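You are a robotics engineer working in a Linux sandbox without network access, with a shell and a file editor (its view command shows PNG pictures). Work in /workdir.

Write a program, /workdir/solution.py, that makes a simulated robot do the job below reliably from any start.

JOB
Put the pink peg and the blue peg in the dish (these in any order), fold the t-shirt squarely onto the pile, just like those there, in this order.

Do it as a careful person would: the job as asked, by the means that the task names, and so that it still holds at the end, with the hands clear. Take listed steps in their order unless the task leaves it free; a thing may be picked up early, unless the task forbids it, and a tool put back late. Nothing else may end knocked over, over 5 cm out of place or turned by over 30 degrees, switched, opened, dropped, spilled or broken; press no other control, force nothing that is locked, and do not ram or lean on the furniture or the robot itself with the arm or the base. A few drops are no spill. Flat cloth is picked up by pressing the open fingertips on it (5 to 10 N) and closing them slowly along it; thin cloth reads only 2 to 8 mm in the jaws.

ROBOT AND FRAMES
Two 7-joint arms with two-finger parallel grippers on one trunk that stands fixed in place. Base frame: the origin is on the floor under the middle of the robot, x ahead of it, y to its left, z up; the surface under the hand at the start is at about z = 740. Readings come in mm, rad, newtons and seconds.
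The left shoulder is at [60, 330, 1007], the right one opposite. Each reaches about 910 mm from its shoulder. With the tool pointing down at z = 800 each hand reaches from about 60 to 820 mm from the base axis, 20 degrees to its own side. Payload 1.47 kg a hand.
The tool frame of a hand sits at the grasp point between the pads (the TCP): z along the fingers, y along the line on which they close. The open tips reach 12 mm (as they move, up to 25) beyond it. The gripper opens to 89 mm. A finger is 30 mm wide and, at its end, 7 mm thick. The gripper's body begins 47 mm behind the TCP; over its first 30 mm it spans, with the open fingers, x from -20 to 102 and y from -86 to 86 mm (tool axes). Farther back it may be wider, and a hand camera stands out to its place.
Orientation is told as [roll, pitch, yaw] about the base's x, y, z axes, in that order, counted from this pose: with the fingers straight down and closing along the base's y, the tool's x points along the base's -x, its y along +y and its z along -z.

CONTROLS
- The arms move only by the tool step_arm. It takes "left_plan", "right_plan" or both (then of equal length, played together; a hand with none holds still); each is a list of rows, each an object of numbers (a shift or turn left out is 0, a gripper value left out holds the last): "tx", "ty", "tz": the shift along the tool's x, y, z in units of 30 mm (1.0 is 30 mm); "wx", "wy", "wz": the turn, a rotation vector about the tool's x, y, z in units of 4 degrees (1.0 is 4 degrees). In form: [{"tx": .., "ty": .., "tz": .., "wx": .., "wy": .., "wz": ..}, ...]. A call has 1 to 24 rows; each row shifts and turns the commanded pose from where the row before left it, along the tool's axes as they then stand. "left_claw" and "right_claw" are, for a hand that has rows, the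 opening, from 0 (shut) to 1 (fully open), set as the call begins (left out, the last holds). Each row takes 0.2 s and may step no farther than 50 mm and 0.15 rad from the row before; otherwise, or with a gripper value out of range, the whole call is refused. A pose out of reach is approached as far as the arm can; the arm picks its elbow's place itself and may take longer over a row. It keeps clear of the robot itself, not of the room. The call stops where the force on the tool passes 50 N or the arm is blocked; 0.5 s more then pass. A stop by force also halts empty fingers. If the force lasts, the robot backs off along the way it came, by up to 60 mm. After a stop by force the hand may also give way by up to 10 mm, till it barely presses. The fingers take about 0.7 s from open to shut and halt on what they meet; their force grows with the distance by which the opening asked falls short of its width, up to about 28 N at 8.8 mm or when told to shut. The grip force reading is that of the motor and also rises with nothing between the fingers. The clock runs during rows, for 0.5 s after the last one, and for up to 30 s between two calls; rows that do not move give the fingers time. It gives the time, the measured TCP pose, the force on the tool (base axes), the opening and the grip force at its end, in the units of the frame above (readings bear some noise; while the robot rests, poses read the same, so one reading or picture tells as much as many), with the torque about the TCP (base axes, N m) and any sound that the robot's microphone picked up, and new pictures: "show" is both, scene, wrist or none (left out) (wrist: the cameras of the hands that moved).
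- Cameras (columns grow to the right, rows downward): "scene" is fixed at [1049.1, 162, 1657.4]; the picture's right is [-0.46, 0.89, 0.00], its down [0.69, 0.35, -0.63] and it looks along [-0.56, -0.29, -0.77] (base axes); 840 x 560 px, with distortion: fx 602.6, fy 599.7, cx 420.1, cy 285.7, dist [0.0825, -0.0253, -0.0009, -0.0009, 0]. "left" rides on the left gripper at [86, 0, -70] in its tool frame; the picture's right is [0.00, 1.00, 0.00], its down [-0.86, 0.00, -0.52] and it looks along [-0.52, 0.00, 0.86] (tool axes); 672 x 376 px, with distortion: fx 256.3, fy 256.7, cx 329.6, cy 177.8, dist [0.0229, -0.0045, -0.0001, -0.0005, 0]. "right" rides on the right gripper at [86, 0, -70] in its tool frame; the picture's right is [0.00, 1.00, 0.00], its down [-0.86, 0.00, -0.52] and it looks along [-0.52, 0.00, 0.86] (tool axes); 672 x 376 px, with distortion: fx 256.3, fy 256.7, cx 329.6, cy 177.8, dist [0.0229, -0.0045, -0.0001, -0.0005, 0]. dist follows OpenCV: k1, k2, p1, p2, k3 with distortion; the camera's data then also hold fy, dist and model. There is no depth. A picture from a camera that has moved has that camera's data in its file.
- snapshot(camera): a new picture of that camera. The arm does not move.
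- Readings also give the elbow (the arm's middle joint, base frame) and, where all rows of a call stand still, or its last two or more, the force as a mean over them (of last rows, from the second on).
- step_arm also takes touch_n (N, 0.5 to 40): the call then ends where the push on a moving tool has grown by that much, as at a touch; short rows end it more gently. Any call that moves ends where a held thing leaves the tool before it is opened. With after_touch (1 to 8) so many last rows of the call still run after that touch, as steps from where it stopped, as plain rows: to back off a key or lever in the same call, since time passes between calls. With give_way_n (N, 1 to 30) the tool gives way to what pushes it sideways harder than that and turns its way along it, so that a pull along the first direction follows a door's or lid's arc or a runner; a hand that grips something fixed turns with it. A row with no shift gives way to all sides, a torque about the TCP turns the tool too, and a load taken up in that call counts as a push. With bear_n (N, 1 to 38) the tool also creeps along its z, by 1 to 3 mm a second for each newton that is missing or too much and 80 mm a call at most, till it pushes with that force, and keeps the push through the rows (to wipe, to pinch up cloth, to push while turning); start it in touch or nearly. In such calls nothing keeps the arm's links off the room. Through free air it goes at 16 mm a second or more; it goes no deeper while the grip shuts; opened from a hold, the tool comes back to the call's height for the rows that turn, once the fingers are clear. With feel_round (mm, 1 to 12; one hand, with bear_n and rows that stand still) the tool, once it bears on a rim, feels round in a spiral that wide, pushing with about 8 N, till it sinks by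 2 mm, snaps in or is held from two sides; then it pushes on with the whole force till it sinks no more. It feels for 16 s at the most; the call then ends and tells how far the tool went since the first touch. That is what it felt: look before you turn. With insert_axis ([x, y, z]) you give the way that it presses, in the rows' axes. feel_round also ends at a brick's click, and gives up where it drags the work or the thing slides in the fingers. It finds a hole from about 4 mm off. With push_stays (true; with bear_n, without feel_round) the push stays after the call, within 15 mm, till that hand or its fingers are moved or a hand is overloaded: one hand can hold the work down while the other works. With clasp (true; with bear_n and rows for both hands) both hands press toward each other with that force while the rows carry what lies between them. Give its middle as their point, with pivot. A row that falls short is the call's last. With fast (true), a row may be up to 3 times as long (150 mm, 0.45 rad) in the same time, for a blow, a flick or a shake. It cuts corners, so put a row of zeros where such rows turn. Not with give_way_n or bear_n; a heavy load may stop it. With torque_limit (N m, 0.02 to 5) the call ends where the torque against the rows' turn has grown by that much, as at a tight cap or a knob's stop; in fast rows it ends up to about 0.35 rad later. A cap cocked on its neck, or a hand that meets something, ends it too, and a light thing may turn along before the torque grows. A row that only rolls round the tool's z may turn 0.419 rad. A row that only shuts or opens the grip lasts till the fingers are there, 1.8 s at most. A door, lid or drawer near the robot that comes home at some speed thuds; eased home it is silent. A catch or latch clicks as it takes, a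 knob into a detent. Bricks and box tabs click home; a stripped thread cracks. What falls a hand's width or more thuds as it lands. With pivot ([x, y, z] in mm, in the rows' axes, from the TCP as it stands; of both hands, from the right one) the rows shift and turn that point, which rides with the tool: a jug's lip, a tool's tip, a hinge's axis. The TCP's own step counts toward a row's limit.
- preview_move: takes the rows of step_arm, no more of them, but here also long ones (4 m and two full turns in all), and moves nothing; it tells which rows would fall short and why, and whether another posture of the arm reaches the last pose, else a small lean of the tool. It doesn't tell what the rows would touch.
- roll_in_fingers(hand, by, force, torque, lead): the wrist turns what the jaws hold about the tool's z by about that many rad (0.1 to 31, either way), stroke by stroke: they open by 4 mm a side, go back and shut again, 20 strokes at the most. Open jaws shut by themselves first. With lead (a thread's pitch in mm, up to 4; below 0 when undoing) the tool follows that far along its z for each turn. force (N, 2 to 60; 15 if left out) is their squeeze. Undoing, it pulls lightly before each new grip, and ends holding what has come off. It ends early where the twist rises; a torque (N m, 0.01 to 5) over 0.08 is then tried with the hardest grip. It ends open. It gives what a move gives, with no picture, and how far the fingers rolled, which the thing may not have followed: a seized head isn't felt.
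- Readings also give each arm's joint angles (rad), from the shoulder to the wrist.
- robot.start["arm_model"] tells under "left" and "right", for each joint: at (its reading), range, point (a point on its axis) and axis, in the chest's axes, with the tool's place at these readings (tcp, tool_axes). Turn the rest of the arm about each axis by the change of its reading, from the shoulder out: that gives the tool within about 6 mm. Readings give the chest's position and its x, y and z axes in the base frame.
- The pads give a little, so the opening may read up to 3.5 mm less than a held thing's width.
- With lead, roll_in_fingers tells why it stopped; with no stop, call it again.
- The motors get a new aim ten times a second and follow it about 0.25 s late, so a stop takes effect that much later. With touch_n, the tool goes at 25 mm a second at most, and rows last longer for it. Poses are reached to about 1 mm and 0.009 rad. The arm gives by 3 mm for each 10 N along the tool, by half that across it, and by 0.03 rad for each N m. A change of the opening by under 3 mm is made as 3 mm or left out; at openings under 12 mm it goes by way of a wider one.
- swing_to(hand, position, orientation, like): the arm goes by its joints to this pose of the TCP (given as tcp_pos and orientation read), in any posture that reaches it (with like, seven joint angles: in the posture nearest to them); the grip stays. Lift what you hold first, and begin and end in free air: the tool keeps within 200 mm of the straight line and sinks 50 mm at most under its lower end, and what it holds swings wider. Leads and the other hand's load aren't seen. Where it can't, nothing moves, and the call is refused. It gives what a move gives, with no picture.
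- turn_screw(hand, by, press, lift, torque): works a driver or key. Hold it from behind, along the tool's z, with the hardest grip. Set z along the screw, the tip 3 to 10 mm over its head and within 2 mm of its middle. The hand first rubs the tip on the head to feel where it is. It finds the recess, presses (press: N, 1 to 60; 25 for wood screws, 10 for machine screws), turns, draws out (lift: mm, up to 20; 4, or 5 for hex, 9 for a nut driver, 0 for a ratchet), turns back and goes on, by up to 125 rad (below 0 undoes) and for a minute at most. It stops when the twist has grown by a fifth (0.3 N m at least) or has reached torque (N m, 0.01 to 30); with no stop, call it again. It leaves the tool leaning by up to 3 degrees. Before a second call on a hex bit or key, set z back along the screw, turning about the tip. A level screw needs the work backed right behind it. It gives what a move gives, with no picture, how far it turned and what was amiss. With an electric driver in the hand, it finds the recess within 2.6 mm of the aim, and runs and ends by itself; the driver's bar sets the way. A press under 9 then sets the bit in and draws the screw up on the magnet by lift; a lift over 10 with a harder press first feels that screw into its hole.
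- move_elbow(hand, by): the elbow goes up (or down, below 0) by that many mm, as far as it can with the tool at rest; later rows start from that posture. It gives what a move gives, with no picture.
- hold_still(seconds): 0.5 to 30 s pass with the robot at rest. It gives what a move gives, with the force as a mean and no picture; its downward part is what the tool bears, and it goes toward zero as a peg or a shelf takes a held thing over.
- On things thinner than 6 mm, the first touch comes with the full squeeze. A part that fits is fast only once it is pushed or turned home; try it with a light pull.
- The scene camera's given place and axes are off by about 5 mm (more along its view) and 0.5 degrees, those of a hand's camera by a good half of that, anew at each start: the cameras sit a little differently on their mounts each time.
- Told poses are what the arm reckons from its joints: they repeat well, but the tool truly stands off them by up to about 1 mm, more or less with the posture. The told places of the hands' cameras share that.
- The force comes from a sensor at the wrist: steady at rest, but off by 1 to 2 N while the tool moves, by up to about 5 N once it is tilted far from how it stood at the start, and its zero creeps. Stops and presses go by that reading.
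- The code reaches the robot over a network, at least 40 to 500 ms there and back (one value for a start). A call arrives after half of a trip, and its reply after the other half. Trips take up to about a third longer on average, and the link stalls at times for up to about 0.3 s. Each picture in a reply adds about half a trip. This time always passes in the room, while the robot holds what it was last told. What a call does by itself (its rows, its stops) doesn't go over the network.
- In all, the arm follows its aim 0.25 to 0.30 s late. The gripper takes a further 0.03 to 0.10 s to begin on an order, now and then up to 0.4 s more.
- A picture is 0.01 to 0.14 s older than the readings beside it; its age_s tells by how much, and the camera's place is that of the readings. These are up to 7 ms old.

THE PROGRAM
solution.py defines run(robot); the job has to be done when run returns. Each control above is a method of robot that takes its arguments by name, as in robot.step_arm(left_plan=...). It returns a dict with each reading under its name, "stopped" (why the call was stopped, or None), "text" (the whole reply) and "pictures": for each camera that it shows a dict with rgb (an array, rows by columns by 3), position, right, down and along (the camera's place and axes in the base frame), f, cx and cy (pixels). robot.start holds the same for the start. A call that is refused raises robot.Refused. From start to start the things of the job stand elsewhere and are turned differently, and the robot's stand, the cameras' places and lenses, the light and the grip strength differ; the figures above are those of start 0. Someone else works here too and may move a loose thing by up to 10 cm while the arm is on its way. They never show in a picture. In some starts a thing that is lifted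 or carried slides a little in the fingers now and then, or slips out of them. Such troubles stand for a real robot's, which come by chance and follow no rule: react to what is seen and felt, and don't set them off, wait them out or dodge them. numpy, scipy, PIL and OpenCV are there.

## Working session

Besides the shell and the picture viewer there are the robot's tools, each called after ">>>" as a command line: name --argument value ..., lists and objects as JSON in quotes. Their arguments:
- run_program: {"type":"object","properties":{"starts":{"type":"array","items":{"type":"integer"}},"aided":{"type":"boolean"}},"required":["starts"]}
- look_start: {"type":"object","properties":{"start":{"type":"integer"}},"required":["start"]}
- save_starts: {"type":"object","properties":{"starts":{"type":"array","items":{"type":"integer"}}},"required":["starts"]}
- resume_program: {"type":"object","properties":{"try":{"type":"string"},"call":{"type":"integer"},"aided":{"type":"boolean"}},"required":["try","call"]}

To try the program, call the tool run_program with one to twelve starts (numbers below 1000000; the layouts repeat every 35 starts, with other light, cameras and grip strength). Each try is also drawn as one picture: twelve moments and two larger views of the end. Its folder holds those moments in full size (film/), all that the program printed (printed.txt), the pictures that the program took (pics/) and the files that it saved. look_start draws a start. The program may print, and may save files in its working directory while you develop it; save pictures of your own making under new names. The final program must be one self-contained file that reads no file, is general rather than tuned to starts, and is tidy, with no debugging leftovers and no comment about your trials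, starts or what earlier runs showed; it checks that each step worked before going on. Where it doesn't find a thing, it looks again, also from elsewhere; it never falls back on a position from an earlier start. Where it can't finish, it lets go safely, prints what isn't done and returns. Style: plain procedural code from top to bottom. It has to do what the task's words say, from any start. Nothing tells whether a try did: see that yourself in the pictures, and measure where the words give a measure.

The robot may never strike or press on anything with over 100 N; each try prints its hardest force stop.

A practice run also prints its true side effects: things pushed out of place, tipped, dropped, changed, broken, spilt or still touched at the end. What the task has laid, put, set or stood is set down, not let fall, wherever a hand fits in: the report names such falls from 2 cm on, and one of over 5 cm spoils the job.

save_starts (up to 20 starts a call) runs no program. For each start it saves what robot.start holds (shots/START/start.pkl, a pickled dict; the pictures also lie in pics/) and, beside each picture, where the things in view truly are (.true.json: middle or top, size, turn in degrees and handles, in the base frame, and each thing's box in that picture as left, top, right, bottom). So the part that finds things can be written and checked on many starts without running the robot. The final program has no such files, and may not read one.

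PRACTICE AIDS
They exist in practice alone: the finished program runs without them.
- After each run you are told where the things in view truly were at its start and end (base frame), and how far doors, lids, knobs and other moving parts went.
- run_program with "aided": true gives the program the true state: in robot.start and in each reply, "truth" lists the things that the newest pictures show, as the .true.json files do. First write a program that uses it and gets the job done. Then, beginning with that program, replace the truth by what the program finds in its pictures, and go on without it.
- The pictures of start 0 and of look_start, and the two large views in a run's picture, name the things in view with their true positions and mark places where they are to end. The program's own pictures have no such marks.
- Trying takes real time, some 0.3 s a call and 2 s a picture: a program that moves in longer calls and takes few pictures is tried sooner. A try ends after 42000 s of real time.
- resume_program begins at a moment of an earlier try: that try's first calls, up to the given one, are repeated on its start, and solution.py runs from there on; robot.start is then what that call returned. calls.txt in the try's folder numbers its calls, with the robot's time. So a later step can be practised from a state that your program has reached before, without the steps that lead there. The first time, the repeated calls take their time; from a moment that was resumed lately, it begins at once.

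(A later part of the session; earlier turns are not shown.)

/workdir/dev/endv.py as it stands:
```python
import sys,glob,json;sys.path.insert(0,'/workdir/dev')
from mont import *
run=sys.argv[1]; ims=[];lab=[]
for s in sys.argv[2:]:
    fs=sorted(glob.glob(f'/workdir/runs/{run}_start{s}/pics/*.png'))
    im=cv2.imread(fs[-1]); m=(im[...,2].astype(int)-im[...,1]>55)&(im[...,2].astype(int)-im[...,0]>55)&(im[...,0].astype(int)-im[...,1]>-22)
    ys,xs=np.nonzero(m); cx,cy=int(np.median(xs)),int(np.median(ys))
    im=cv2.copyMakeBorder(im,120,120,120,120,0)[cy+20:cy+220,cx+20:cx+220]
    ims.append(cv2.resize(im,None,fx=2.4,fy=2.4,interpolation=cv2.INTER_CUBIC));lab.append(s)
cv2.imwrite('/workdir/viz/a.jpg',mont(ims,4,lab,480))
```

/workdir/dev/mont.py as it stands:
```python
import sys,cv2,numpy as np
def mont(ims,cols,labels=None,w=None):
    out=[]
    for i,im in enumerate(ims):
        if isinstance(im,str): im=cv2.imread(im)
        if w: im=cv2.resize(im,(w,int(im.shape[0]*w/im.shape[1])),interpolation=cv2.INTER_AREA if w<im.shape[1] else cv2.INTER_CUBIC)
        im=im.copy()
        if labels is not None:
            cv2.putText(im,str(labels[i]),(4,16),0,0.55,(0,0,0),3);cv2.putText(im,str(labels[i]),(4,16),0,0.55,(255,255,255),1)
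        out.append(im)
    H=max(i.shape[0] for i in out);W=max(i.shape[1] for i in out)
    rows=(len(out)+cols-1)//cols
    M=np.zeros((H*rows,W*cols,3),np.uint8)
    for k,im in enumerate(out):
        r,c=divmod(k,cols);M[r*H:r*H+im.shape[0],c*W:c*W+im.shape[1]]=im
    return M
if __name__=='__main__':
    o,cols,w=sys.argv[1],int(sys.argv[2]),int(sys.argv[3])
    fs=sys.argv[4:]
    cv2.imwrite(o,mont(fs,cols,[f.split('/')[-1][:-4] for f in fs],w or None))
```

>>> run_program --starts '[0,18,9,5,29,3,30,31,8,26,32,10]' --aided true

```text
start 0: the program ran to its end; ended at 386 s after 197 calls; force stops 0; side effects: none; picture: runs/013_start0/film.png
truly, at the start (base frame, mm): pink peg middle [292.0, 283.0, 754.0], turned -133.0 degrees; line dish top [521.0, 309.0, 744.0], turned -58.0 degrees; blue peg middle [343.0, 235.0, 754.0], turned -133.0 degrees; red t-shirt middle [714.0, -459.0, 772.0], its own corners (two of the hem, then the upper outer ends) [[643.0, -495.0, 741.0], [706.0, -459.0, 741.0], [799.0, -530.0, 741.0], [633.0, -411.0, 741.0]], the middle of its top edge [800.0, -446.0, 745.0], 21% lying open; dish middle [521.0, 309.0, 760.0], turned -58.0 degrees; wooden mat middle [318.0, 259.0, 743.0], turned -133.0 degrees; folded yellow t-shirt middle [353.0, -369.0, 771.0], turned -82.0 degrees; folded blue t-shirt middle [364.0, -359.0, 750.0], turned -85.0 degrees
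truly, at the end (base frame, mm): pink peg middle [506.0, 299.0, 752.0], turned 121.0 degrees; line dish top [520.0, 308.0, 744.0], turned -58.0 degrees; blue peg middle [531.0, 315.0, 752.0], turned 122.0 degrees; red t-shirt middle [344.0, -371.0, 795.0], its own corners (two of the hem, then the upper outer ends) [[433.0, -311.0, 792.0], [424.0, -389.0, 798.0], [366.0, -439.0, 790.0], [360.0, -374.0, 793.0]], the middle of its top edge [454.0, -356.0, 783.0], 29% lying open; folded yellow t-shirt middle [353.0, -369.0, 771.0], turned -82.0 degrees; folded blue t-shirt middle [364.0, -359.0, 750.0], turned -85.0 degrees

start 18: the program ran to its end; ended at 352 s after 192 calls; force stops 0; side effects: none; picture: runs/013_start18/film.png
truly, at the start (base frame, mm): pink peg middle [382.0, 270.0, 754.0], turned 8.0 degrees; line dish top [566.0, 234.0, 744.0], turned -117.0 degrees; blue peg middle [372.0, 339.0, 754.0], turned 8.0 degrees; red t-shirt middle [725.0, -401.0, 772.0], its own corners (two of the hem, then the upper outer ends) [[646.0, -408.0, 741.0], [718.0, -398.0, 741.0], [777.0, -499.0, 741.0], [668.0, -326.0, 741.0]], the middle of its top edge [809.0, -422.0, 745.0], 20% lying open; folded yellow t-shirt middle [402.0, -398.0, 771.0], turned -76.0 degrees; folded blue t-shirt middle [412.0, -386.0, 750.0], turned -79.0 degrees; wooden mat middle [377.0, 304.0, 743.0], turned 8.0 degrees; dish middle [566.0, 234.0, 760.0], turned -117.0 degrees
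truly, at the end (base frame, mm): pink peg middle [543.0, 247.0, 752.0], turned 63.0 degrees; line dish top [561.0, 236.0, 744.0], turned -117.0 degrees; blue peg middle [570.0, 233.0, 752.0], turned 63.0 degrees; red t-shirt middle [387.0, -399.0, 796.0], its own corners (two of the hem, then the upper outer ends) [[459.0, -341.0, 789.0], [487.0, -414.0, 793.0], [390.0, -443.0, 795.0], [375.0, -359.0, 800.0]], the middle of its top edge [498.0, -369.0, 783.0], 28% lying open; folded yellow t-shirt middle [402.0, -398.0, 771.0], turned -76.0 degrees; folded blue t-shirt middle [412.0, -386.0, 750.0], turned -79.0 degrees

start 9: the program ran to its end; ended at 285 s after 170 calls; force stops 0; side effects: none; picture: runs/013_start9/film.png
truly, at the start (base frame, mm): pink peg middle [340.0, 196.0, 754.0], turned 135.0 degrees; line dish top [536.0, 128.0, 744.0], turned -94.0 degrees; blue peg middle [291.0, 146.0, 754.0], turned 135.0 degrees; red t-shirt middle [628.0, -569.0, 772.0], its own corners (two of the hem, then the upper outer ends) [[549.0, -576.0, 741.0], [621.0, -566.0, 741.0], [679.0, -667.0, 741.0], [572.0, -494.0, 741.0]], the middle of its top edge [712.0, -590.0, 745.0], 21% lying open; dish middle [536.0, 128.0, 760.0], turned -94.0 degrees; wooden mat middle [316.0, 171.0, 743.0], turned 135.0 degrees; folded yellow t-shirt middle [386.0, -486.0, 771.0], turned -95.0 degrees; folded blue t-shirt middle [395.0, -488.0, 750.0], turned -98.0 degrees
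truly, at the end (base frame, mm): pink peg middle [520.0, 127.0, 752.0], turned 86.0 degrees; line dish top [536.0, 128.0, 744.0], turned -94.0 degrees; blue peg middle [548.0, 124.0, 752.0], turned 87.0 degrees; red t-shirt middle [493.0, -129.0, 749.0], its own corners (two of the hem, then the upper outer ends) [[697.0, -154.0, 751.0], [683.0, -149.0, 752.0], [406.0, -164.0, 752.0], [415.0, -129.0, 765.0]], the middle of its top edge [298.0, -131.0, 742.0], 44% lying open; folded yellow t-shirt middle [386.0, -486.0, 771.0], turned -95.0 degrees; folded blue t-shirt middle [395.0, -488.0, 750.0], turned -98.0 degrees
Not done: the t-shirt is not folded onto the pile.

start 5: the program ran to its end; ended at 350 s after 185 calls; force stops 0; side effects: none; picture: runs/013_start5/film.png
truly, at the start (base frame, mm): pink peg middle [375.0, 213.0, 754.0], turned 64.0 degrees; line dish top [553.0, 301.0, 744.0], turned -69.0 degrees; blue peg middle [312.0, 243.0, 754.0], turned 64.0 degrees; red t-shirt middle [731.0, -473.0, 772.0], its own corners (two of the hem, then the upper outer ends) [[652.0, -478.0, 741.0], [724.0, -469.0, 741.0], [781.0, -571.0, 741.0], [675.0, -396.0, 741.0]], the middle of its top edge [815.0, -495.0, 745.0], 20% lying open; wooden mat middle [344.0, 228.0, 743.0], turned 64.0 degrees; dish middle [553.0, 301.0, 760.0], turned -69.0 degrees; folded yellow t-shirt middle [403.0, -331.0, 771.0], turned -87.0 degrees; folded blue t-shirt middle [415.0, -326.0, 750.0], turned -89.0 degrees
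truly, at the end (base frame, mm): pink peg middle [542.0, 296.0, 752.0], turned -69.0 degrees; line dish top [556.0, 302.0, 744.0], turned -69.0 degrees; blue peg middle [570.0, 307.0, 752.0], turned -69.0 degrees; red t-shirt middle [387.0, -335.0, 799.0], its own corners (two of the hem, then the upper outer ends) [[471.0, -302.0, 786.0], [485.0, -357.0, 792.0], [412.0, -403.0, 798.0], [391.0, -329.0, 802.0]], the middle of its top edge [492.0, -334.0, 783.0], 26% lying open; folded yellow t-shirt middle [403.0, -331.0, 771.0], turned -87.0 degrees; folded blue t-shirt middle [415.0, -326.0, 750.0], turned -89.0 degrees

start 29: the program ran to its end; ended at 364 s after 207 calls; force stops 0; side effects: none; picture: runs/013_start29/film.png
truly, at the start (base frame, mm): pink peg middle [355.0, 514.0, 754.0], turned -20.0 degrees; line dish top [608.0, 588.0, 744.0], turned -93.0 degrees; blue peg middle [380.0, 580.0, 754.0], turned -20.0 degrees; red t-shirt middle [727.0, -136.0, 772.0], its own corners (two of the hem, then the upper outer ends) [[656.0, -172.0, 741.0], [719.0, -135.0, 741.0], [812.0, -207.0, 741.0], [646.0, -87.0, 741.0]], the middle of its top edge [813.0, -124.0, 745.0], 21% lying open; folded yellow t-shirt middle [431.0, 8.0, 771.0], turned -60.0 degrees; folded blue t-shirt middle [437.0, 12.0, 750.0], turned -63.0 degrees; wooden mat middle [367.0, 547.0, 743.0], turned -20.0 degrees
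truly, at the end (base frame, mm): pink peg middle [593.0, 588.0, 752.0], turned 88.0 degrees; line dish top [608.0, 588.0, 744.0], turned -93.0 degrees; blue peg middle [622.0, 587.0, 752.0], turned 88.0 degrees; red t-shirt middle [438.0, 1.0, 797.0], its own corners (two of the hem, then the upper outer ends) [[488.0, 98.0, 787.0], [520.0, 15.0, 787.0], [518.0, -35.0, 805.0], [431.0, 43.0, 790.0]], the middle of its top edge [533.0, 63.0, 781.0], 29% lying open; wooden mat middle [368.0, 547.0, 743.0], turned -20.0 degrees; dish middle [608.0, 588.0, 760.0], turned -93.0 degrees

start 3: the program ran to its end; ended at 340 s after 180 calls; force stops 0; side effects: none; picture: runs/013_start3/film.png
truly, at the start (base frame, mm): pink peg middle [293.0, 204.0, 754.0], turned -101.0 degrees; line dish top [533.0, 175.0, 744.0], turned -61.0 degrees; blue peg middle [361.0, 191.0, 754.0], turned -101.0 degrees; red t-shirt middle [682.0, -564.0, 772.0], its own corners (two of the hem, then the upper outer ends) [[611.0, -598.0, 741.0], [675.0, -563.0, 741.0], [766.0, -637.0, 741.0], [603.0, -514.0, 741.0]], the middle of its top edge [769.0, -553.0, 745.0], 20% lying open; dish middle [533.0, 175.0, 760.0], turned -61.0 degrees; wooden mat middle [327.0, 198.0, 743.0], turned -101.0 degrees; folded yellow t-shirt middle [384.0, -492.0, 771.0], turned -95.0 degrees; folded blue t-shirt middle [394.0, -494.0, 750.0], turned -98.0 degrees
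truly, at the end (base frame, mm): pink peg middle [520.0, 166.0, 752.0], turned -61.0 degrees; line dish top [532.0, 175.0, 744.0], turned -61.0 degrees; blue peg middle [548.0, 181.0, 752.0], turned -59.0 degrees; red t-shirt middle [367.0, -490.0, 797.0], its own corners (two of the hem, then the upper outer ends) [[453.0, -462.0, 790.0], [447.0, -512.0, 791.0], [386.0, -541.0, 797.0], [385.0, -490.0, 791.0]], the middle of its top edge [481.0, -497.0, 783.0], 25% lying open; folded yellow t-shirt middle [384.0, -492.0, 771.0], turned -95.0 degrees; folded blue t-shirt middle [394.0, -494.0, 750.0], turned -98.0 degrees

start 30: the program ran to its end; ended at 398 s after 209 calls; force stops 0; side effects: none; picture: runs/013_start30/film.png
truly, at the start (base frame, mm): pink peg middle [327.0, 242.0, 754.0], turned -61.0 degrees; line dish top [561.0, 275.0, 744.0], turned -113.0 degrees; blue peg middle [388.0, 276.0, 754.0], turned -61.0 degrees; red t-shirt middle [698.0, -401.0, 772.0], its own corners (two of the hem, then the upper outer ends) [[627.0, -436.0, 741.0], [691.0, -401.0, 741.0], [782.0, -473.0, 741.0], [618.0, -351.0, 741.0]], the middle of its top edge [784.0, -390.0, 745.0], 21% lying open; folded yellow t-shirt middle [433.0, -355.0, 771.0], turned -116.0 degrees; folded blue t-shirt middle [442.0, -351.0, 750.0], turned -119.0 degrees; wooden mat middle [357.0, 259.0, 743.0], turned -61.0 degrees; dish middle [561.0, 275.0, 760.0], turned -113.0 degrees
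truly, at the end (base frame, mm): pink peg middle [546.0, 282.0, 752.0], turned 67.0 degrees; line dish top [560.0, 275.0, 744.0], turned -113.0 degrees; blue peg middle [573.0, 271.0, 752.0], turned 67.0 degrees; red t-shirt middle [427.0, -347.0, 795.0], its own corners (two of the hem, then the upper outer ends) [[529.0, -348.0, 789.0], [499.0, -418.0, 790.0], [431.0, -355.0, 792.0], [423.0, -312.0, 800.0]], the middle of its top edge [528.0, -392.0, 783.0], 28% lying open; folded yellow t-shirt middle [433.0, -355.0, 771.0], turned -116.0 degrees; folded blue t-shirt middle [442.0, -351.0, 750.0], turned -119.0 degrees

start 31: the program ran to its end; ended at 359 s after 185 calls; force stops 0; side effects: none; picture: runs/013_start31/film.png
truly, at the start (base frame, mm): pink peg middle [295.0, 736.0, 754.0], turned -85.0 degrees; line dish top [521.0, 771.0, 744.0], turned -91.0 degrees; blue peg middle [365.0, 743.0, 754.0], turned -85.0 degrees; red t-shirt middle [666.0, 8.0, 772.0], its own corners (two of the hem, then the upper outer ends) [[590.0, 30.0, 741.0], [661.0, 13.0, 741.0], [679.0, -102.0, 741.0], [641.0, 99.0, 741.0]], the middle of its top edge [737.0, -42.0, 745.0], 21% lying open; folded yellow t-shirt middle [378.0, 53.0, 771.0], turned -114.0 degrees; folded blue t-shirt middle [387.0, 58.0, 750.0], turned -117.0 degrees; wooden mat middle [330.0, 740.0, 743.0], turned -85.0 degrees
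truly, at the end (base frame, mm): pink peg middle [497.0, 773.0, 752.0], turned -89.0 degrees; line dish top [517.0, 771.0, 744.0], turned -91.0 degrees; blue peg middle [527.0, 775.0, 752.0], turned -88.0 degrees; red t-shirt middle [350.0, 66.0, 797.0], its own corners (two of the hem, then the upper outer ends) [[483.0, 95.0, 787.0], [430.0, 33.0, 800.0], [346.0, -21.0, 796.0], [335.0, 91.0, 795.0]], the middle of its top edge [450.0, 28.0, 787.0], 25% lying open; wooden mat middle [330.0, 740.0, 743.0], turned -85.0 degrees; dish middle [517.0, 771.0, 760.0], turned -91.0 degrees

start 8: the program ran to its end; ended at 321 s after 186 calls; force stops 0; side effects: none; picture: runs/013_start8/film.png
truly, at the start (base frame, mm): pink peg middle [322.0, 750.0, 754.0], turned -61.0 degrees; line dish top [526.0, 791.0, 744.0], turned -88.0 degrees; blue peg middle [383.0, 784.0, 754.0], turned -61.0 degrees; red t-shirt middle [693.0, -12.0, 772.0], its own corners (two of the hem, then the upper outer ends) [[615.0, -27.0, 741.0], [686.0, -10.0, 741.0], [755.0, -104.0, 741.0], [628.0, 57.0, 741.0]], the middle of its top edge [779.0, -24.0, 745.0], 21% lying open; folded yellow t-shirt middle [388.0, 10.0, 771.0], turned -74.0 degrees; folded blue t-shirt middle [397.0, 22.0, 750.0], turned -77.0 degrees
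truly, at the end (base frame, mm): pink peg middle [504.0, 793.0, 752.0], turned -87.0 degrees; line dish top [524.0, 790.0, 744.0], turned -88.0 degrees; blue peg middle [537.0, 793.0, 752.0], turned -89.0 degrees; red t-shirt middle [389.0, 2.0, 795.0], its own corners (two of the hem, then the upper outer ends) [[430.0, 115.0, 790.0], [485.0, -34.0, 787.0], [436.0, 42.0, 794.0], [426.0, -11.0, 793.0]], the middle of its top edge [506.0, 20.0, 781.0], 30% lying open; wooden mat middle [353.0, 767.0, 743.0], turned -61.0 degrees; dish middle [524.0, 790.0, 760.0], turned -88.0 degrees

start 26: the program ran to its end; ended at 330 s after 189 calls; force stops 0; side effects: none; picture: runs/013_start26/film.png
truly, at the start (base frame, mm): pink peg middle [376.0, 519.0, 754.0], turned 36.0 degrees; line dish top [547.0, 572.0, 744.0], turned -76.0 degrees; blue peg middle [335.0, 576.0, 754.0], turned 36.0 degrees; red t-shirt middle [640.0, -160.0, 772.0], its own corners (two of the hem, then the upper outer ends) [[564.0, -182.0, 741.0], [633.0, -158.0, 741.0], [710.0, -245.0, 741.0], [570.0, -97.0, 741.0]], the middle of its top edge [727.0, -164.0, 745.0], 21% lying open; folded yellow t-shirt middle [331.0, -109.0, 771.0], turned -82.0 degrees; folded blue t-shirt middle [342.0, -99.0, 750.0], turned -85.0 degrees; wooden mat middle [355.0, 547.0, 743.0], turned 36.0 degrees; dish middle [547.0, 572.0, 760.0], turned -76.0 degrees
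truly, at the end (base frame, mm): pink peg middle [528.0, 569.0, 752.0], turned 104.0 degrees; line dish top [545.0, 572.0, 744.0], turned -76.0 degrees; blue peg middle [556.0, 577.0, 752.0], turned 103.0 degrees; red t-shirt middle [317.0, -116.0, 796.0], its own corners (two of the hem, then the upper outer ends) [[405.0, -38.0, 793.0], [419.0, -118.0, 789.0], [354.0, -172.0, 794.0], [291.0, -90.0, 792.0]], the middle of its top edge [427.0, -108.0, 785.0], 26% lying open; wooden mat middle [356.0, 547.0, 743.0], turned 36.0 degrees; dish middle [545.0, 572.0, 760.0], turned -76.0 degrees

start 32: the program ran to its end; ended at 385 s after 196 calls; force stops 0; side effects: none; picture: runs/013_start32/film.png
truly, at the start (base frame, mm): pink peg middle [347.0, 149.0, 754.0], turned -83.0 degrees; line dish top [561.0, 186.0, 744.0], turned -79.0 degrees; blue peg middle [416.0, 158.0, 754.0], turned -83.0 degrees; red t-shirt middle [755.0, -572.0, 772.0], its own corners (two of the hem, then the upper outer ends) [[676.0, -569.0, 741.0], [749.0, -567.0, 741.0], [795.0, -675.0, 741.0], [708.0, -490.0, 741.0]], the middle of its top edge [836.0, -602.0, 745.0], 21% lying open; wooden mat middle [381.0, 154.0, 743.0], turned -83.0 degrees; folded yellow t-shirt middle [435.0, -405.0, 771.0], turned -92.0 degrees; folded blue t-shirt middle [445.0, -404.0, 750.0], turned -95.0 degrees; dish middle [561.0, 186.0, 760.0], turned -79.0 degrees
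truly, at the end (base frame, mm): pink peg middle [544.0, 181.0, 752.0], turned -79.0 degrees; line dish top [560.0, 186.0, 744.0], turned -79.0 degrees; blue peg middle [574.0, 187.0, 752.0], turned -81.0 degrees; red t-shirt middle [420.0, -402.0, 797.0], its own corners (two of the hem, then the upper outer ends) [[478.0, -387.0, 795.0], [497.0, -416.0, 793.0], [428.0, -446.0, 798.0], [426.0, -383.0, 807.0]], the middle of its top edge [539.0, -411.0, 783.0], 28% lying open; folded yellow t-shirt middle [435.0, -405.0, 771.0], turned -92.0 degrees; folded blue t-shirt middle [445.0, -404.0, 750.0], turned -95.0 degrees

start 10: the program ran to its end; ended at 354 s after 183 calls; force stops 0; side effects: none; picture: runs/013_start10/film.png
truly, at the start (base frame, mm): pink peg middle [299.0, 188.0, 754.0], turned -61.0 degrees; line dish top [531.0, 236.0, 744.0], turned -104.0 degrees; blue peg middle [360.0, 222.0, 754.0], turned -61.0 degrees; red t-shirt middle [706.0, -523.0, 772.0], its own corners (two of the hem, then the upper outer ends) [[628.0, -509.0, 741.0], [701.0, -518.0, 741.0], [731.0, -631.0, 741.0], [672.0, -436.0, 741.0]], the middle of its top edge [782.0, -566.0, 745.0], 21% lying open; folded yellow t-shirt middle [387.0, -454.0, 771.0], turned -108.0 degrees; wooden mat middle [329.0, 205.0, 743.0], turned -61.0 degrees; folded blue t-shirt middle [396.0, -453.0, 750.0], turned -110.0 degrees; dish middle [531.0, 236.0, 760.0], turned -104.0 degrees
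truly, at the end (base frame, mm): pink peg middle [514.0, 240.0, 752.0], turned 77.0 degrees; line dish top [530.0, 236.0, 744.0], turned -104.0 degrees; blue peg middle [546.0, 235.0, 752.0], turned 77.0 degrees; red t-shirt middle [375.0, -449.0, 797.0], its own corners (two of the hem, then the upper outer ends) [[465.0, -452.0, 790.0], [452.0, -495.0, 794.0], [365.0, -504.0, 795.0], [392.0, -415.0, 791.0]], the middle of its top edge [471.0, -482.0, 783.0], 26% lying open; folded yellow t-shirt middle [387.0, -454.0, 771.0], turned -108.0 degrees; folded blue t-shirt middle [396.0, -453.0, 750.0], turned -110.0 degrees
```

```bash
cd /workdir && rm -f viz/a.jpg; python dev/endv.py 013 0 18 9 5 29 3 30 31 8 26 32 10; for s in 0 18 9 5 29 3 30 31 8 26 32 10; do echo "== $s"; grep -E '^(HALF|NECK|END|PACKET|STRIP)|SHORT|REFUSED' runs/013_start$s/log.txt | cut -c1-200; done
```

```text
== 0
HALF 236
NECK -28.0 8.0
NECK -14.1 -11.3
STRIP [491.7, 20.7] -2.2 -207.2 226.7 63.1 -73.1 [226.8, 228.8]
PACKET [492.2, 28.0] -2.2 210.6 [178.3, 188.2, 190.3, 188.2, 192.3] 0 PILE [351.8, -369.6] 8.5 [353.0, -369.0, 771.0] -82.0
END [-108.5, -100.5] [118.1, 101.9] [-97, -96, -95, -96, -97, -98, -99, -100] [94, 97, 98, 99, 101, 101, 101, 101] 817.0 [353.0, -369.0, 771.0] -82.0
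== 18
HALF 250
NECK -12.2 -12.3
STRIP [497.8, -22.3] -5.1 -207.0 227.5 67.8 -70.0 [226.6, 226.3]
PACKET [497.9, -20.9] -5.7 208.8 [177.3, 181.3, 183.1, 179.3, 185.1] 0 PILE [398.4, -396.4] 14.9 [402.0, -398.0, 771.0] -76.0
END [-113.3, -89.2] [115.4, 102.3] [-88, -87, -88, -87, -86, -88, -87, -87] [91, 90, 93, 96, 99, 101, 102, 101] 818.0 [402.0, -398.0, 771.0] -76.0
== 9
HALF 229
NECK -9.5 4.2
NECK -12.4 -12.4
STRIP [488.2, -128.2] -7.1 -210.2 224.7 65.7 -51.7 [222.3, 225.2]
== 5
HALF 257
NECK -13.3 -11.9
STRIP [498.9, 37.4] -14.6 -201.6 235.1 93.0 -36.1 [234.5, 239.3]
PACKET [499.2, 37.8] -12.1 211.7 [182.4, 186.8, 186.3, 183.3, 181.6] 0 PILE [401.9, -328.6] 4.6 [403.0, -331.0, 771.0] -87.0
END [-118.1, -96.3] [108.8, 95.9] [-93, -95, -94, -96, -95, -95, -93, -90] [89, 87, 88, 88, 89, 93, 95, 94] 826.0 [403.0, -331.0, 771.0] -87.0
== 29
HALF 250
NECK -16.1 12.9
NECK -12.8 -11.7
STRIP [497.0, 326.0] -26.6 -216.8 220.9 74.7 -44.3 [218.2, 219.1]
PACKET [496.9, 325.8] -29.2 208.6 [179.9, 188.0, 187.3, 184.6, 190.6] 0 PILE [434.9, 4.8] 31.4 [431.0, 8.0, 771.0] -60.0
END [-100.3, -110.7] [123.7, 93.7] [-97, -102, -103, -105, -105, -108, -110, -106] [88, 87, 87, 86, 87, 88, 92, 93] 818.0 [431.0, 8.0, 771.0] -60.0
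== 3
HALF 222
NECK -11.6 -12.3
STRIP [487.4, -109.0] -2.2 -205.8 226.2 73.1 -61.4 [226.6, 226.7]
PACKET [487.7, -102.0] -3.2 202.0 [158.4, 168.3, 168.5, 170.5, 172.5] 0 PILE [381.3, -493.4] -3.7 [384.0, -492.0, 771.0] -95.0
END [-112.0, -84.8] [112.2, 92.0] [-84, -84, -83, -84, -80, -81, -82, -82] [80, 79, 87, 90, 91, 91, 90, 87] 822.0 [384.0, -492.0, 771.0] -95.0
== 30
HALF 250
NECK -16.6 -0.4
NECK -14.6 -13.0
STRIP [486.3, -3.0] -11.5 -209.6 229.7 58.6 -88.1 [234.7, 222.2]
PACKET [488.9, 6.7] -7.5 207.8 [179.6, 181.9, 186.1, 186.1, 186.1] 0 PILE [433.5, -353.7] -24.9 [433.0, -355.0, 771.0] -116.0
END [-106.7, -99.0] [116.6, 99.7] [-89, -91, -93, -94, -95, -98, -98, -97] [93, 93, 95, 97, 96, 97, 98, 99] 817.0 [433.0, -355.0, 771.0] -116.0
== 31
HALF 250
NECK -11.9 -11.8
STRIP [485.1, 390.4] -25.3 -215.0 223.6 64.7 -53.7 [219.6, 217.4]
PACKET [482.9, 385.0] -29.4 226.5 [132.5, 164.9, 171.9, 172.9, 187.1] 0 PILE [376.3, 58.3] -22.9 [378.0, 53.0, 771.0] -114.0
END [-124.4, -94.1] [92.6, 107.0] [-89, -86, -85, -85, -88, -82, -81, -77] [88, 89, 92, 94, 96, 97, 101, 106] 824.0 [378.0, 53.0, 771.0] -114.0
== 8
HALF 250
NECK -12.6 -13.8
STRIP [499.7, 319.7] -26.8 -205.6 226.9 60.2 -64.1 [223.6, 226.6]
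PACKET [503.0, 326.5] -24.6 212.0 [163.7, 174.6, 180.8, 179.1, 190.5] 0 PILE [392.0, 9.1] 16.9 [388.0, 10.0, 771.0] -74.0
END [-102.5, -112.0] [125.5, 105.1] [-94, -99, -101, -104, -106, -107, -110, -112] [88, 87, 96, 96, 98, 103, 105, 102] 816.0 [388.0, 10.0, 771.0] -74.0
== 26
HALF 250
NECK -15.5 -11.2
STRIP [496.9, 241.4] -17.1 -211.7 227.6 62.6 -65.2 [226.0, 229.3]
PACKET [498.4, 246.5] -12.7 213.5 [160.1, 174.6, 177.7, 179.6, 184.8] 0 PILE [329.7, -107.6] 9.3 [331.0, -109.0, 771.0] -82.0
END [-115.5, -98.4] [111.2, 91.1] [-98, -97, -97, -96, -96, -97, -97, -96] [90, 88, 87, 88, 86, 89, 90, 87] 823.0 [331.0, -109.0, 771.0] -82.0
== 32
HALF 243
NECK -13.1 13.5
NECK -12.3 -11.8
STRIP [486.8, -62.9] -12.9 -204.3 225.9 72.8 -48.0 [224.5, 228.1]
PACKET [486.5, -64.8] -10.8 207.6 [181.2, 186.4, 183.6, 179.6, 178.0] 0 PILE [433.0, -400.0] 0.0 [435.0, -405.0, 771.0] -92.0
END [-111.0, -90.0] [115.0, 100.0] [-90, -88, -86, -84, -84, -84, -84, -84] [88, 90, 92, 94, 96, 98, 100, 98] 820.0 [435.0, -405.0, 771.0] -92.0
== 10
HALF 250
NECK -14.0 -12.0
STRIP [485.9, -54.6] -0.8 -210.7 224.0 69.4 -60.8 [223.4, 226.8]
PACKET [486.0, -58.1] -1.7 208.2 [170.2, 182.2, 186.2, 182.2, 186.2] 0 PILE [385.3, -450.0] -17.5 [387.0, -454.0, 771.0] -108.0
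END [-109.2, -94.6] [113.1, 97.8] [-92, -91, -92, -91, -90, -88, -87, -84] [91, 89, 93, 94, 96, 97, 96, 94] 819.0 [387.0, -454.0, 771.0] -108.0
```

View /workdir/viz/a.jpg

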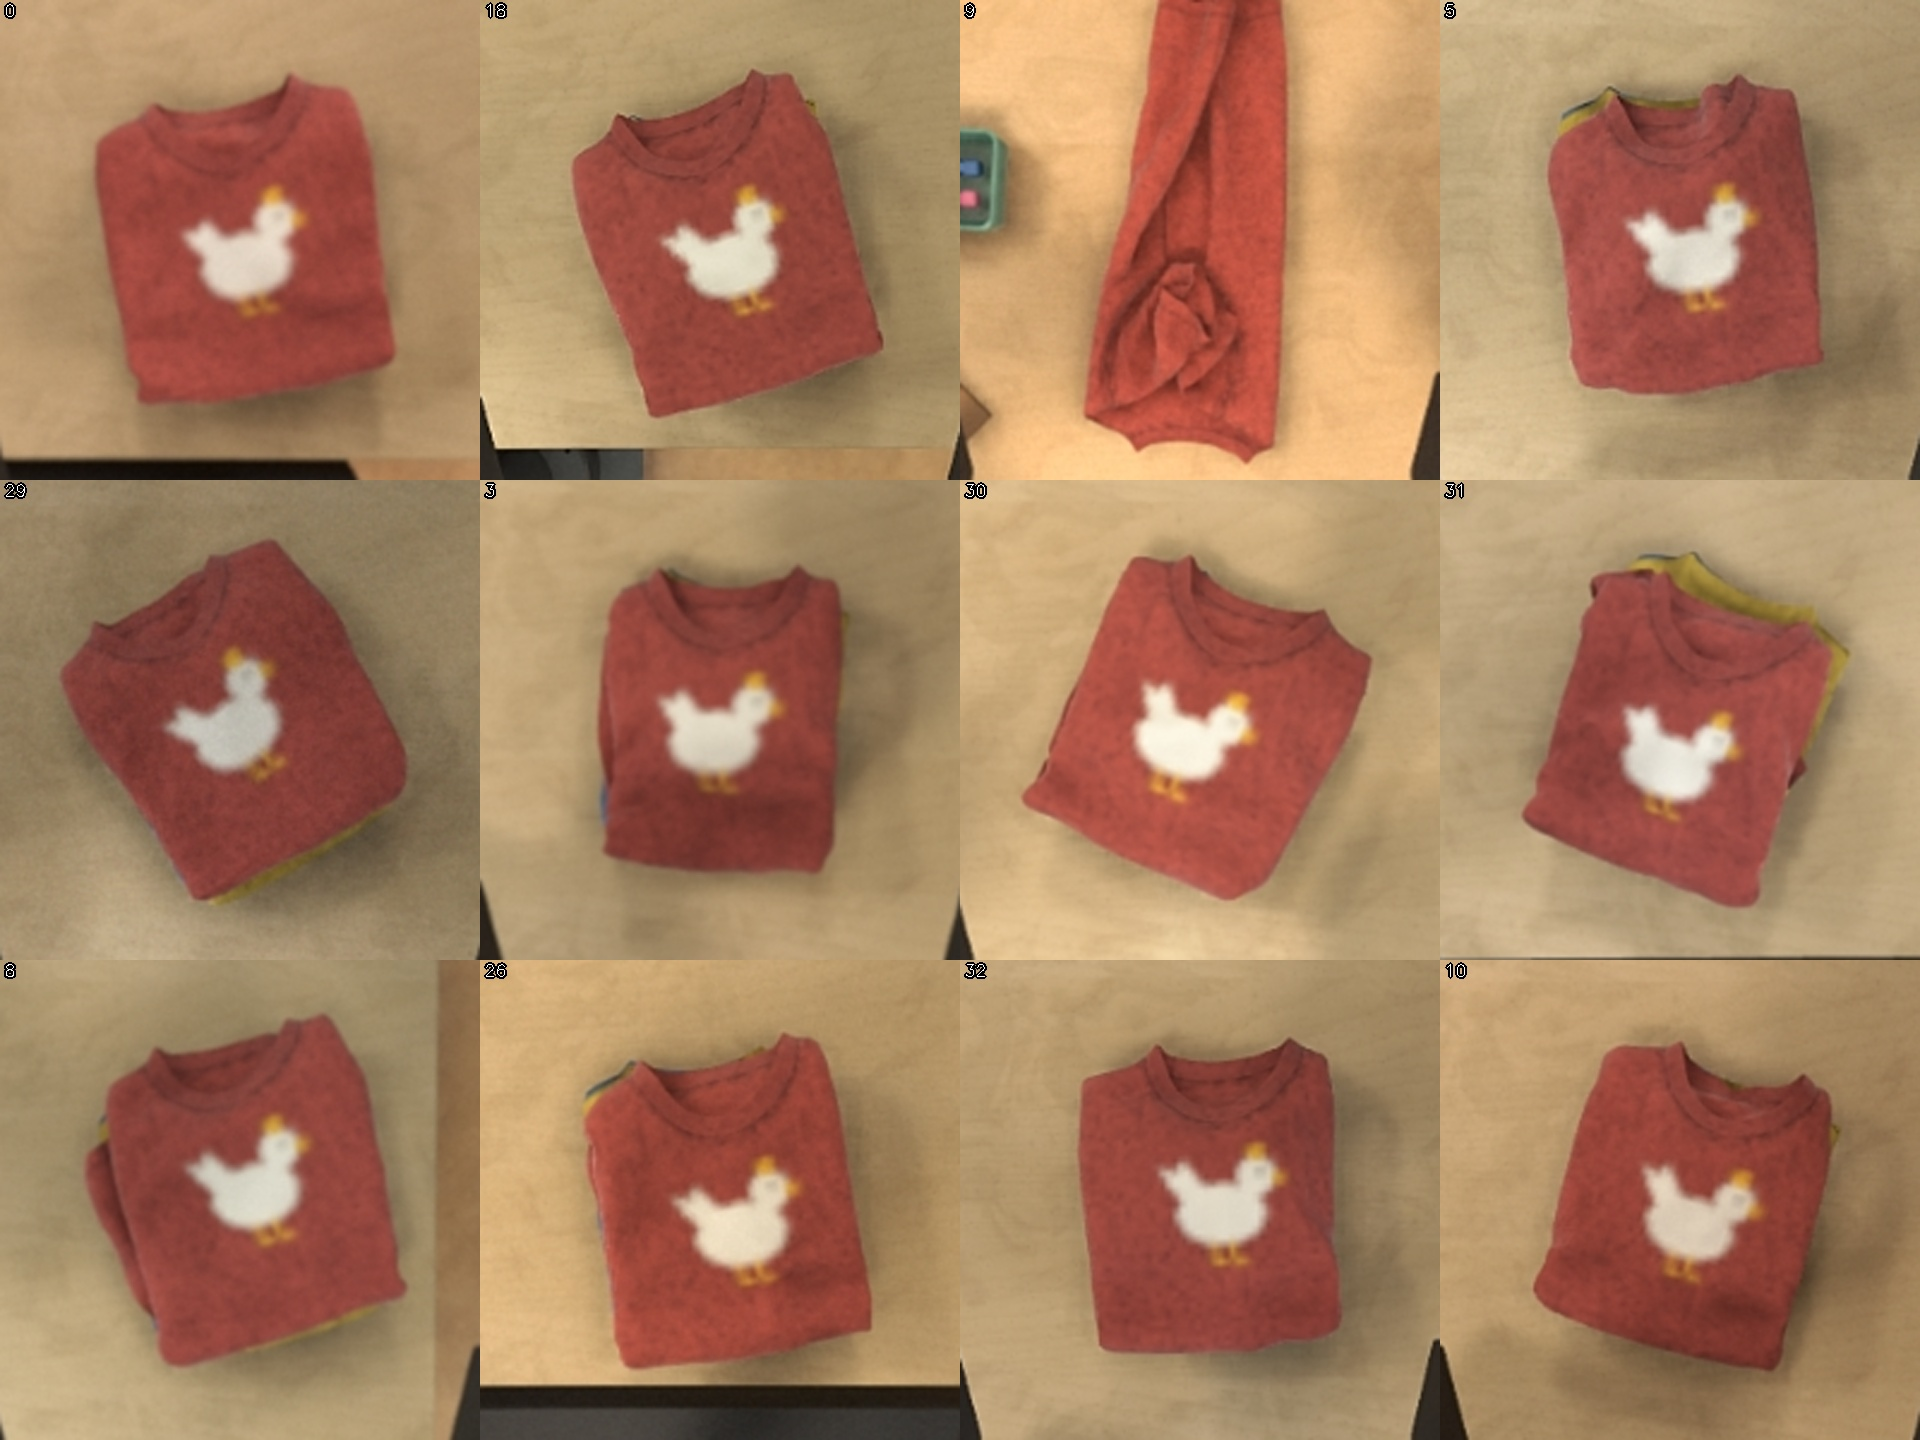

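```bash
cd /workdir && tail -14 runs/013_start9/log.txt | cut -c1-230; for s in 0 18 9 5 29 3 30 31 8 26 32 10; do echo "== $s"; grep -E '^(HELD|SIDE)' runs/013_start$s/log.txt | sed 's/SIDE //' | cut -c1-170; done
```

```text
LOOK sidel3 11 [[693, -153, 750], [676, -147, 751], [392, -158, 752], [402, -124, 765]] [286, -123, 742] 0.4 776.0
SIDE 1 hem True [195.4, 96.8] [488.0, -133.5] -2.7 [101, 103, 96, 83, 72, 65, 59] [71, 74, 73, 72, 71, 69, 64] 776.0
STRIP [488.2, -128.2] -7.1 -210.2 224.7 65.7 -51.7 [222.3, 225.2]
#160 swin t=264.2 real=5  
#161 swin t=267.5 real=7  
#162 step t=269.1 real=4 l [709, -76, 788, 83, -5, -53] F[0.3, 0.2, 0.6] w43.5 r [696, -201, 789, -97, 0, 0] F[0.4, 0.0, 0.1] w43.5  
#163 step t=270.6 real=19 l [709, -75, 777, 83, -6, -53] F[-0.1, 0.1, -0.1] w43.5 stopped in row 5 (left hand): the force on the tool changed by as much as was asked; the commanded p 
#164 step t=272.5 real=34 r [696, -202, 768, -97, 0, 0] F[0.4, 0.3, 1.6] w43.5 stopped in row 7 (right hand): the force on the tool changed by as much as was asked; the commanded  
#165 step t=273.3 real=19 l [710, -75, 778, 83, -4, -53] F[0.0, -0.1, 3.0] w43.5 r [696, -202, 768, -97, 0, 0] F[0.0, -0.1, 3.2] w43.5  
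#166 step t=274.9 real=46 l [709, -75, 778, 83, -4, -53] F[0.0, -0.4, 2.7] w0.0 r [696, -201, 769, -97, 0, 0] F[-0.5, 0.5, 5.2] w3.5  
#167 step t=276.8 real=49 l [710, -75, 778, 83, -3, -53] F[-0.7, 0.9, 3.3] w33.9 r [696, -201, 769, -97, 0, 0] F[0.8, -0.1, 1.7] w33.1  
#168 step t=279.2 real=31 l [684, -71, 895, 83, -4, -54] F[0.0, 0.1, -0.1] w33.9 r [670, -198, 884, -97, 0, 0] F[0.0, -0.1, 0.0] w33.6  
#169 swin t=281.6 real=7  
#170 swin t=284.7 real=8  
== 0
HELD -1 [94, 94, 92, 90]
-1 sleeve True [-87.9, 181.6] [491.7, 22.8] -1.8 [111, 185, 195, 159, 159, 159, 158] [90, 94, 92, 90, 92, 125, 151] 779.0
-1 hem True [177.9, 139.4] [491.6, 21.0] -2.6 [106, 183, 194, 159, 157, 158, 159] [91, 92, 89, 89, 84, 75, 68] 779.0
HELD 1 [92, 95, 98, 0]
1 sleeve True [-103.9, 195.0] [491.6, 21.0] -2.6 [88, 91, 92, 93, 93, 114, 153] [91, 94, 91, 89, 84, 75, 68] 781.0
1 hem True [177.9, 139.7] [491.5, 19.0] -4.5 [85, 90, 92, 91, 87, 82, 75] [95, 96, 92, 89, 84, 75, 69] 781.0
== 18
HELD -1 [82, 86, 85, 89]
-1 sleeve True [-70.6, 190.7] [497.3, -27.0] -5.8 [101, 173, 196, 160, 157, 158, 156] [83, 87, 83, 83, 89, 119, 137] 776.0
-1 hem True [164.6, 135.1] [497.3, -27.0] -4.5 [97, 174, 195, 159, 158, 158, 155] [81, 84, 82, 79, 72, 70, 65] 775.0
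HELD 1 [101, 102, 98, 97]
1 sleeve True [-70.6, 188.6] [497.3, -27.0] -4.5 [93, 96, 90, 91, 92, 110, 149] [81, 84, 84, 79, 72, 70, 63] 775.0
1 hem True [176.6, 135.5] [497.2, -28.4] -6.0 [92, 94, 92, 92, 89, 85, 79] [82, 86, 84, 80, 71, 69, 63] 775.0
== 9
HELD -1 [85, 86, 85, 86]
-1 sleeve True [-73.4, 188.6] [488.4, -125.2] -3.9 [115, 191, 201, 161, 161, 159, 159] [85, 85, 83, 83, 84, 120, 139] 772.0
-1 hem True [167.4, 133.0] [488.4, -125.7] -2.6 [111, 192, 201, 161, 160, 159, 160] [80, 81, 79, 76, 69, 68, 66] 772.0
HELD 1 [97, 98, 99, 0]
1 sleeve True [-97.4, 199.9] [488.4, -125.7] -2.6 [93, 94, 93, 93, 98, 103, 108] [80, 81, 79, 76, 71, 68, 66] 777.0
1 hem True [195.4, 96.8] [488.0, -133.5] -2.7 [101, 103, 96, 83, 72, 65, 59] [71, 74, 73, 72, 71, 69, 64] 776.0
== 5
HELD -1 [89, 88, 89, 90]
-1 sleeve True [-87.4, 188.4] [499.1, 38.4] -4.7 [125, 186, 199, 160, 159, 158, 159] [81, 82, 81, 80, 107, 140, 122] 778.0
-1 hem True [161.4, 139.7] [499.1, 38.4] -3.8 [124, 188, 200, 160, 160, 157, 159] [78, 80, 80, 78, 74, 70, 64] 778.0
HELD 1 [110, 114, 107, 107]
1 sleeve True [-91.4, 200.5] [499.1, 38.4] -3.8 [106, 107, 100, 103, 103, 107, 111] [78, 80, 80, 78, 74, 70, 64] 773.0
1 hem True [169.4, 99.1] [498.9, 34.8] -6.9 [78, 117, 102, 87, 71, 63, 63] [68, 76, 78, 79, 74, 71, 63] 774.0
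== 29
HELD -1 [90, 98, 97, 0]
-1 sleeve True [-115.1, 177.7] [497.8, 327.3] -25.4 [131, 188, 196, 160, 161, 160, 159] [87, 95, 94, 98, 107, 122, 137] 776.0
-1 hem True [189.1, 126.7] [496.8, 325.2] -26.6 [130, 188, 195, 161, 161, 160, 159] [89, 93, 89, 76, 69, 59, 50] 778.0
HELD 1 [96, 96, 90, 88]
1 sleeve True [-71.1, 185.8] [496.4, 324.5] -25.9 [98, 97, 91, 93, 93, 118, 146] [85, 91, 88, 76, 69, 59, 50] 778.0
1 hem True [173.1, 135.0] [495.3, 322.1] -24.5 [105, 103, 95, 91, 84, 77, 71] [79, 86, 86, 75, 70, 59, 50] 777.0
== 3
HELD -1 [83, 87, 86, 94]
-1 sleeve True [-94.0, 188.1] [487.7, -99.9] -0.5 [102, 200, 199, 157, 158, 156, 153] [81, 87, 86, 88, 107, 129, 154] 775.0
-1 hem True [168.0, 145.6] [487.7, -99.9] -0.5 [104, 200, 197, 157, 156, 156, 153] [81, 87, 88, 86, 81, 75, 68] 774.0
HELD 1 [80, 84, 85, 0]
1 sleeve True [-102.0, 201.9] [487.7, -99.9] -0.4 [74, 76, 75, 77, 78, 104, 125] [83, 89, 90, 88, 81, 75, 66] 792.0
1 hem True [164.0, 123.2] [487.7, -102.7] -2.7 [72, 75, 75, 76, 75, 74, 69] [86, 89, 90, 87, 82, 73, 66] 791.0
== 30
HELD -1 [112, 108, 107, 105]
-1 sleeve True [-77.9, 193.6] [486.4, -2.2] -15.0 [118, 183, 197, 163, 162, 162, 161] [98, 104, 101, 100, 103, 128, 157] 776.0
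-1 hem True [179.9, 144.6] [486.1, -3.2] -15.0 [113, 183, 197, 162, 162, 162, 162] [97, 99, 90, 84, 80, 77, 71] 776.0
HELD 1 [83, 87, 85, 86]
1 sleeve True [-85.9, 187.0] [485.9, -3.8] -14.4 [85, 84, 85, 85, 89, 111, 153] [95, 97, 89, 83, 80, 77, 70] 781.0
1 hem True [179.9, 139.5] [485.1, -7.1] -16.3 [82, 86, 88, 91, 90, 88, 80] [96, 99, 89, 82, 81, 76, 71] 781.0
== 31
HELD -1 [87, 96, 92, 0]
-1 sleeve True [-117.6, 174.1] [483.0, 385.1] -24.4 [117, 184, 196, 161, 161, 160, 159] [78, 78, 77, 88, 109, 137, 154] 777.0
-1 hem True [175.6, 141.3] [482.6, 384.2] -24.4 [119, 185, 196, 161, 161, 160, 159] [74, 77, 79, 72, 70, 66, 59] 776.0
HELD 1 [91, 93, 94, 94]
1 sleeve True [-81.6, 191.1] [482.4, 383.8] -24.2 [93, 93, 92, 95, 96, 107, 142] [73, 76, 79, 72, 71, 65, 59] 777.0
1 hem True [179.6, 128.1] [482.0, 382.9] -22.8 [98, 97, 94, 93, 86, 77, 67] [66, 72, 76, 72, 72, 65, 58] 774.0
== 8
HELD -1 [85, 92, 93, 0]
-1 sleeve True [-112.3, 238.3] [499.2, 318.9] -24.8 [108, 222, 210, 158, 159, 160, 160] [75, 82, 82, 84, 90, 121, 134] 774.0
-1 hem True [166.3, 132.7] [499.1, 318.7] -24.4 [107, 218, 212, 158, 159, 159, 161] [73, 81, 79, 77, 76, 72, 66] 772.0
HELD 1 [88, 94, 101, 85]
1 sleeve True [-96.3, 228.2] [499.1, 318.7] -24.4 [83, 92, 95, 100, 104, 108, 112] [73, 82, 80, 77, 76, 72, 66] 776.0
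1 hem True [194.3, 102.1] [497.2, 314.5] -25.7 [86, 95, 93, 89, 76, 71, 64] [69, 79, 79, 77, 76, 73, 66] 777.0
== 26
HELD -1 [94, 93, 92, 93]
-1 sleeve True [-80.3, 180.0] [493.1, 228.6] -18.9 [101, 176, 204, 160, 160, 160, 158] [76, 77, 77, 79, 108, 136, 127] 780.0
-1 hem True [158.3, 146.1] [493.1, 228.8] -18.0 [101, 175, 208, 161, 159, 160, 159] [74, 76, 75, 73, 70, 63, 57] 774.0
HELD 1 [108, 100, 97, 96]
1 sleeve True [-68.3, 203.3] [493.1, 228.7] -18.0 [88, 99, 98, 98, 102, 108, 142] [74, 77, 76, 73, 70, 64, 57] 778.0
1 hem True [194.3, 135.5] [493.0, 228.6] -16.6 [90, 104, 101, 99, 94, 88, 79] [70, 74, 74, 73, 71, 63, 56] 778.0
== 32
HELD -1 [77, 89, 84, 84]
-1 sleeve True [-79.3, 187.1] [486.0, -67.8] -12.8 [105, 184, 199, 159, 157, 156, 157] [83, 86, 83, 80, 103, 136, 132] 776.0
-1 hem True [161.3, 143.3] [485.5, -69.7] -12.6 [99, 184, 201, 159, 156, 155, 158] [79, 82, 79, 76, 73, 61, 52] 775.0
HELD 1 [100, 102, 100, 99]
1 sleeve True [-83.3, 204.3] [485.4, -70.3] -12.4 [94, 99, 97, 96, 100, 110, 144] [78, 83, 80, 77, 73, 61, 52] 775.0
1 hem True [181.3, 132.9] [485.5, -69.6] -10.7 [92, 103, 98, 90, 82, 81, 74] [75, 80, 79, 75, 73, 61, 49] 775.0
== 10
HELD -1 [89, 87, 87, 91]
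-1 sleeve True [-92.0, 182.0] [486.0, -60.0] 0.0 [112, 178, 198, 160, 157, 157, 155] [79, 85, 83, 84, 100, 122, 144] 774.0
-1 hem True [170.0, 138.0] [486.0, -59.8] 0.8 [108, 177, 198, 159, 157, 158, 157] [75, 82, 79, 76, 73, 65, 58] 774.0
HELD 1 [104, 103, 102, 103]
1 sleeve True [-72.0, 193.2] [486.0, -59.8] 0.8 [96, 97, 94, 97, 101, 116, 151] [75, 82, 79, 76, 73, 65, 58] 773.0
1 hem True [186.0, 140.5] [486.1, -63.7] 0.7 [100, 103, 100, 95, 89, 82, 77] [71, 78, 77, 76, 73, 65, 58] 773.0
```

```bash
cd /workdir && rm -f viz/a.jpg; python - <<'E'
import sys,glob;sys.path.insert(0,'dev')
from mont import *
ims=[];lab=[]
for s in (0,18,9,5,29,3,30,31,8,26,32,10):
    for t in ('flat','sidel3','fold'):
        f=sorted(glob.glob(f'runs/013_start{s}/x_{t}*.png'))
        ims.append(cv2.imread(f[-1])[20:330] if f else np.zeros((310,300,3),'u1'));lab.append(f'{s} {t}')
cv2.imwrite('viz/a.jpg',mont(ims,6,lab,300))
E
```

```text
(no output)
```

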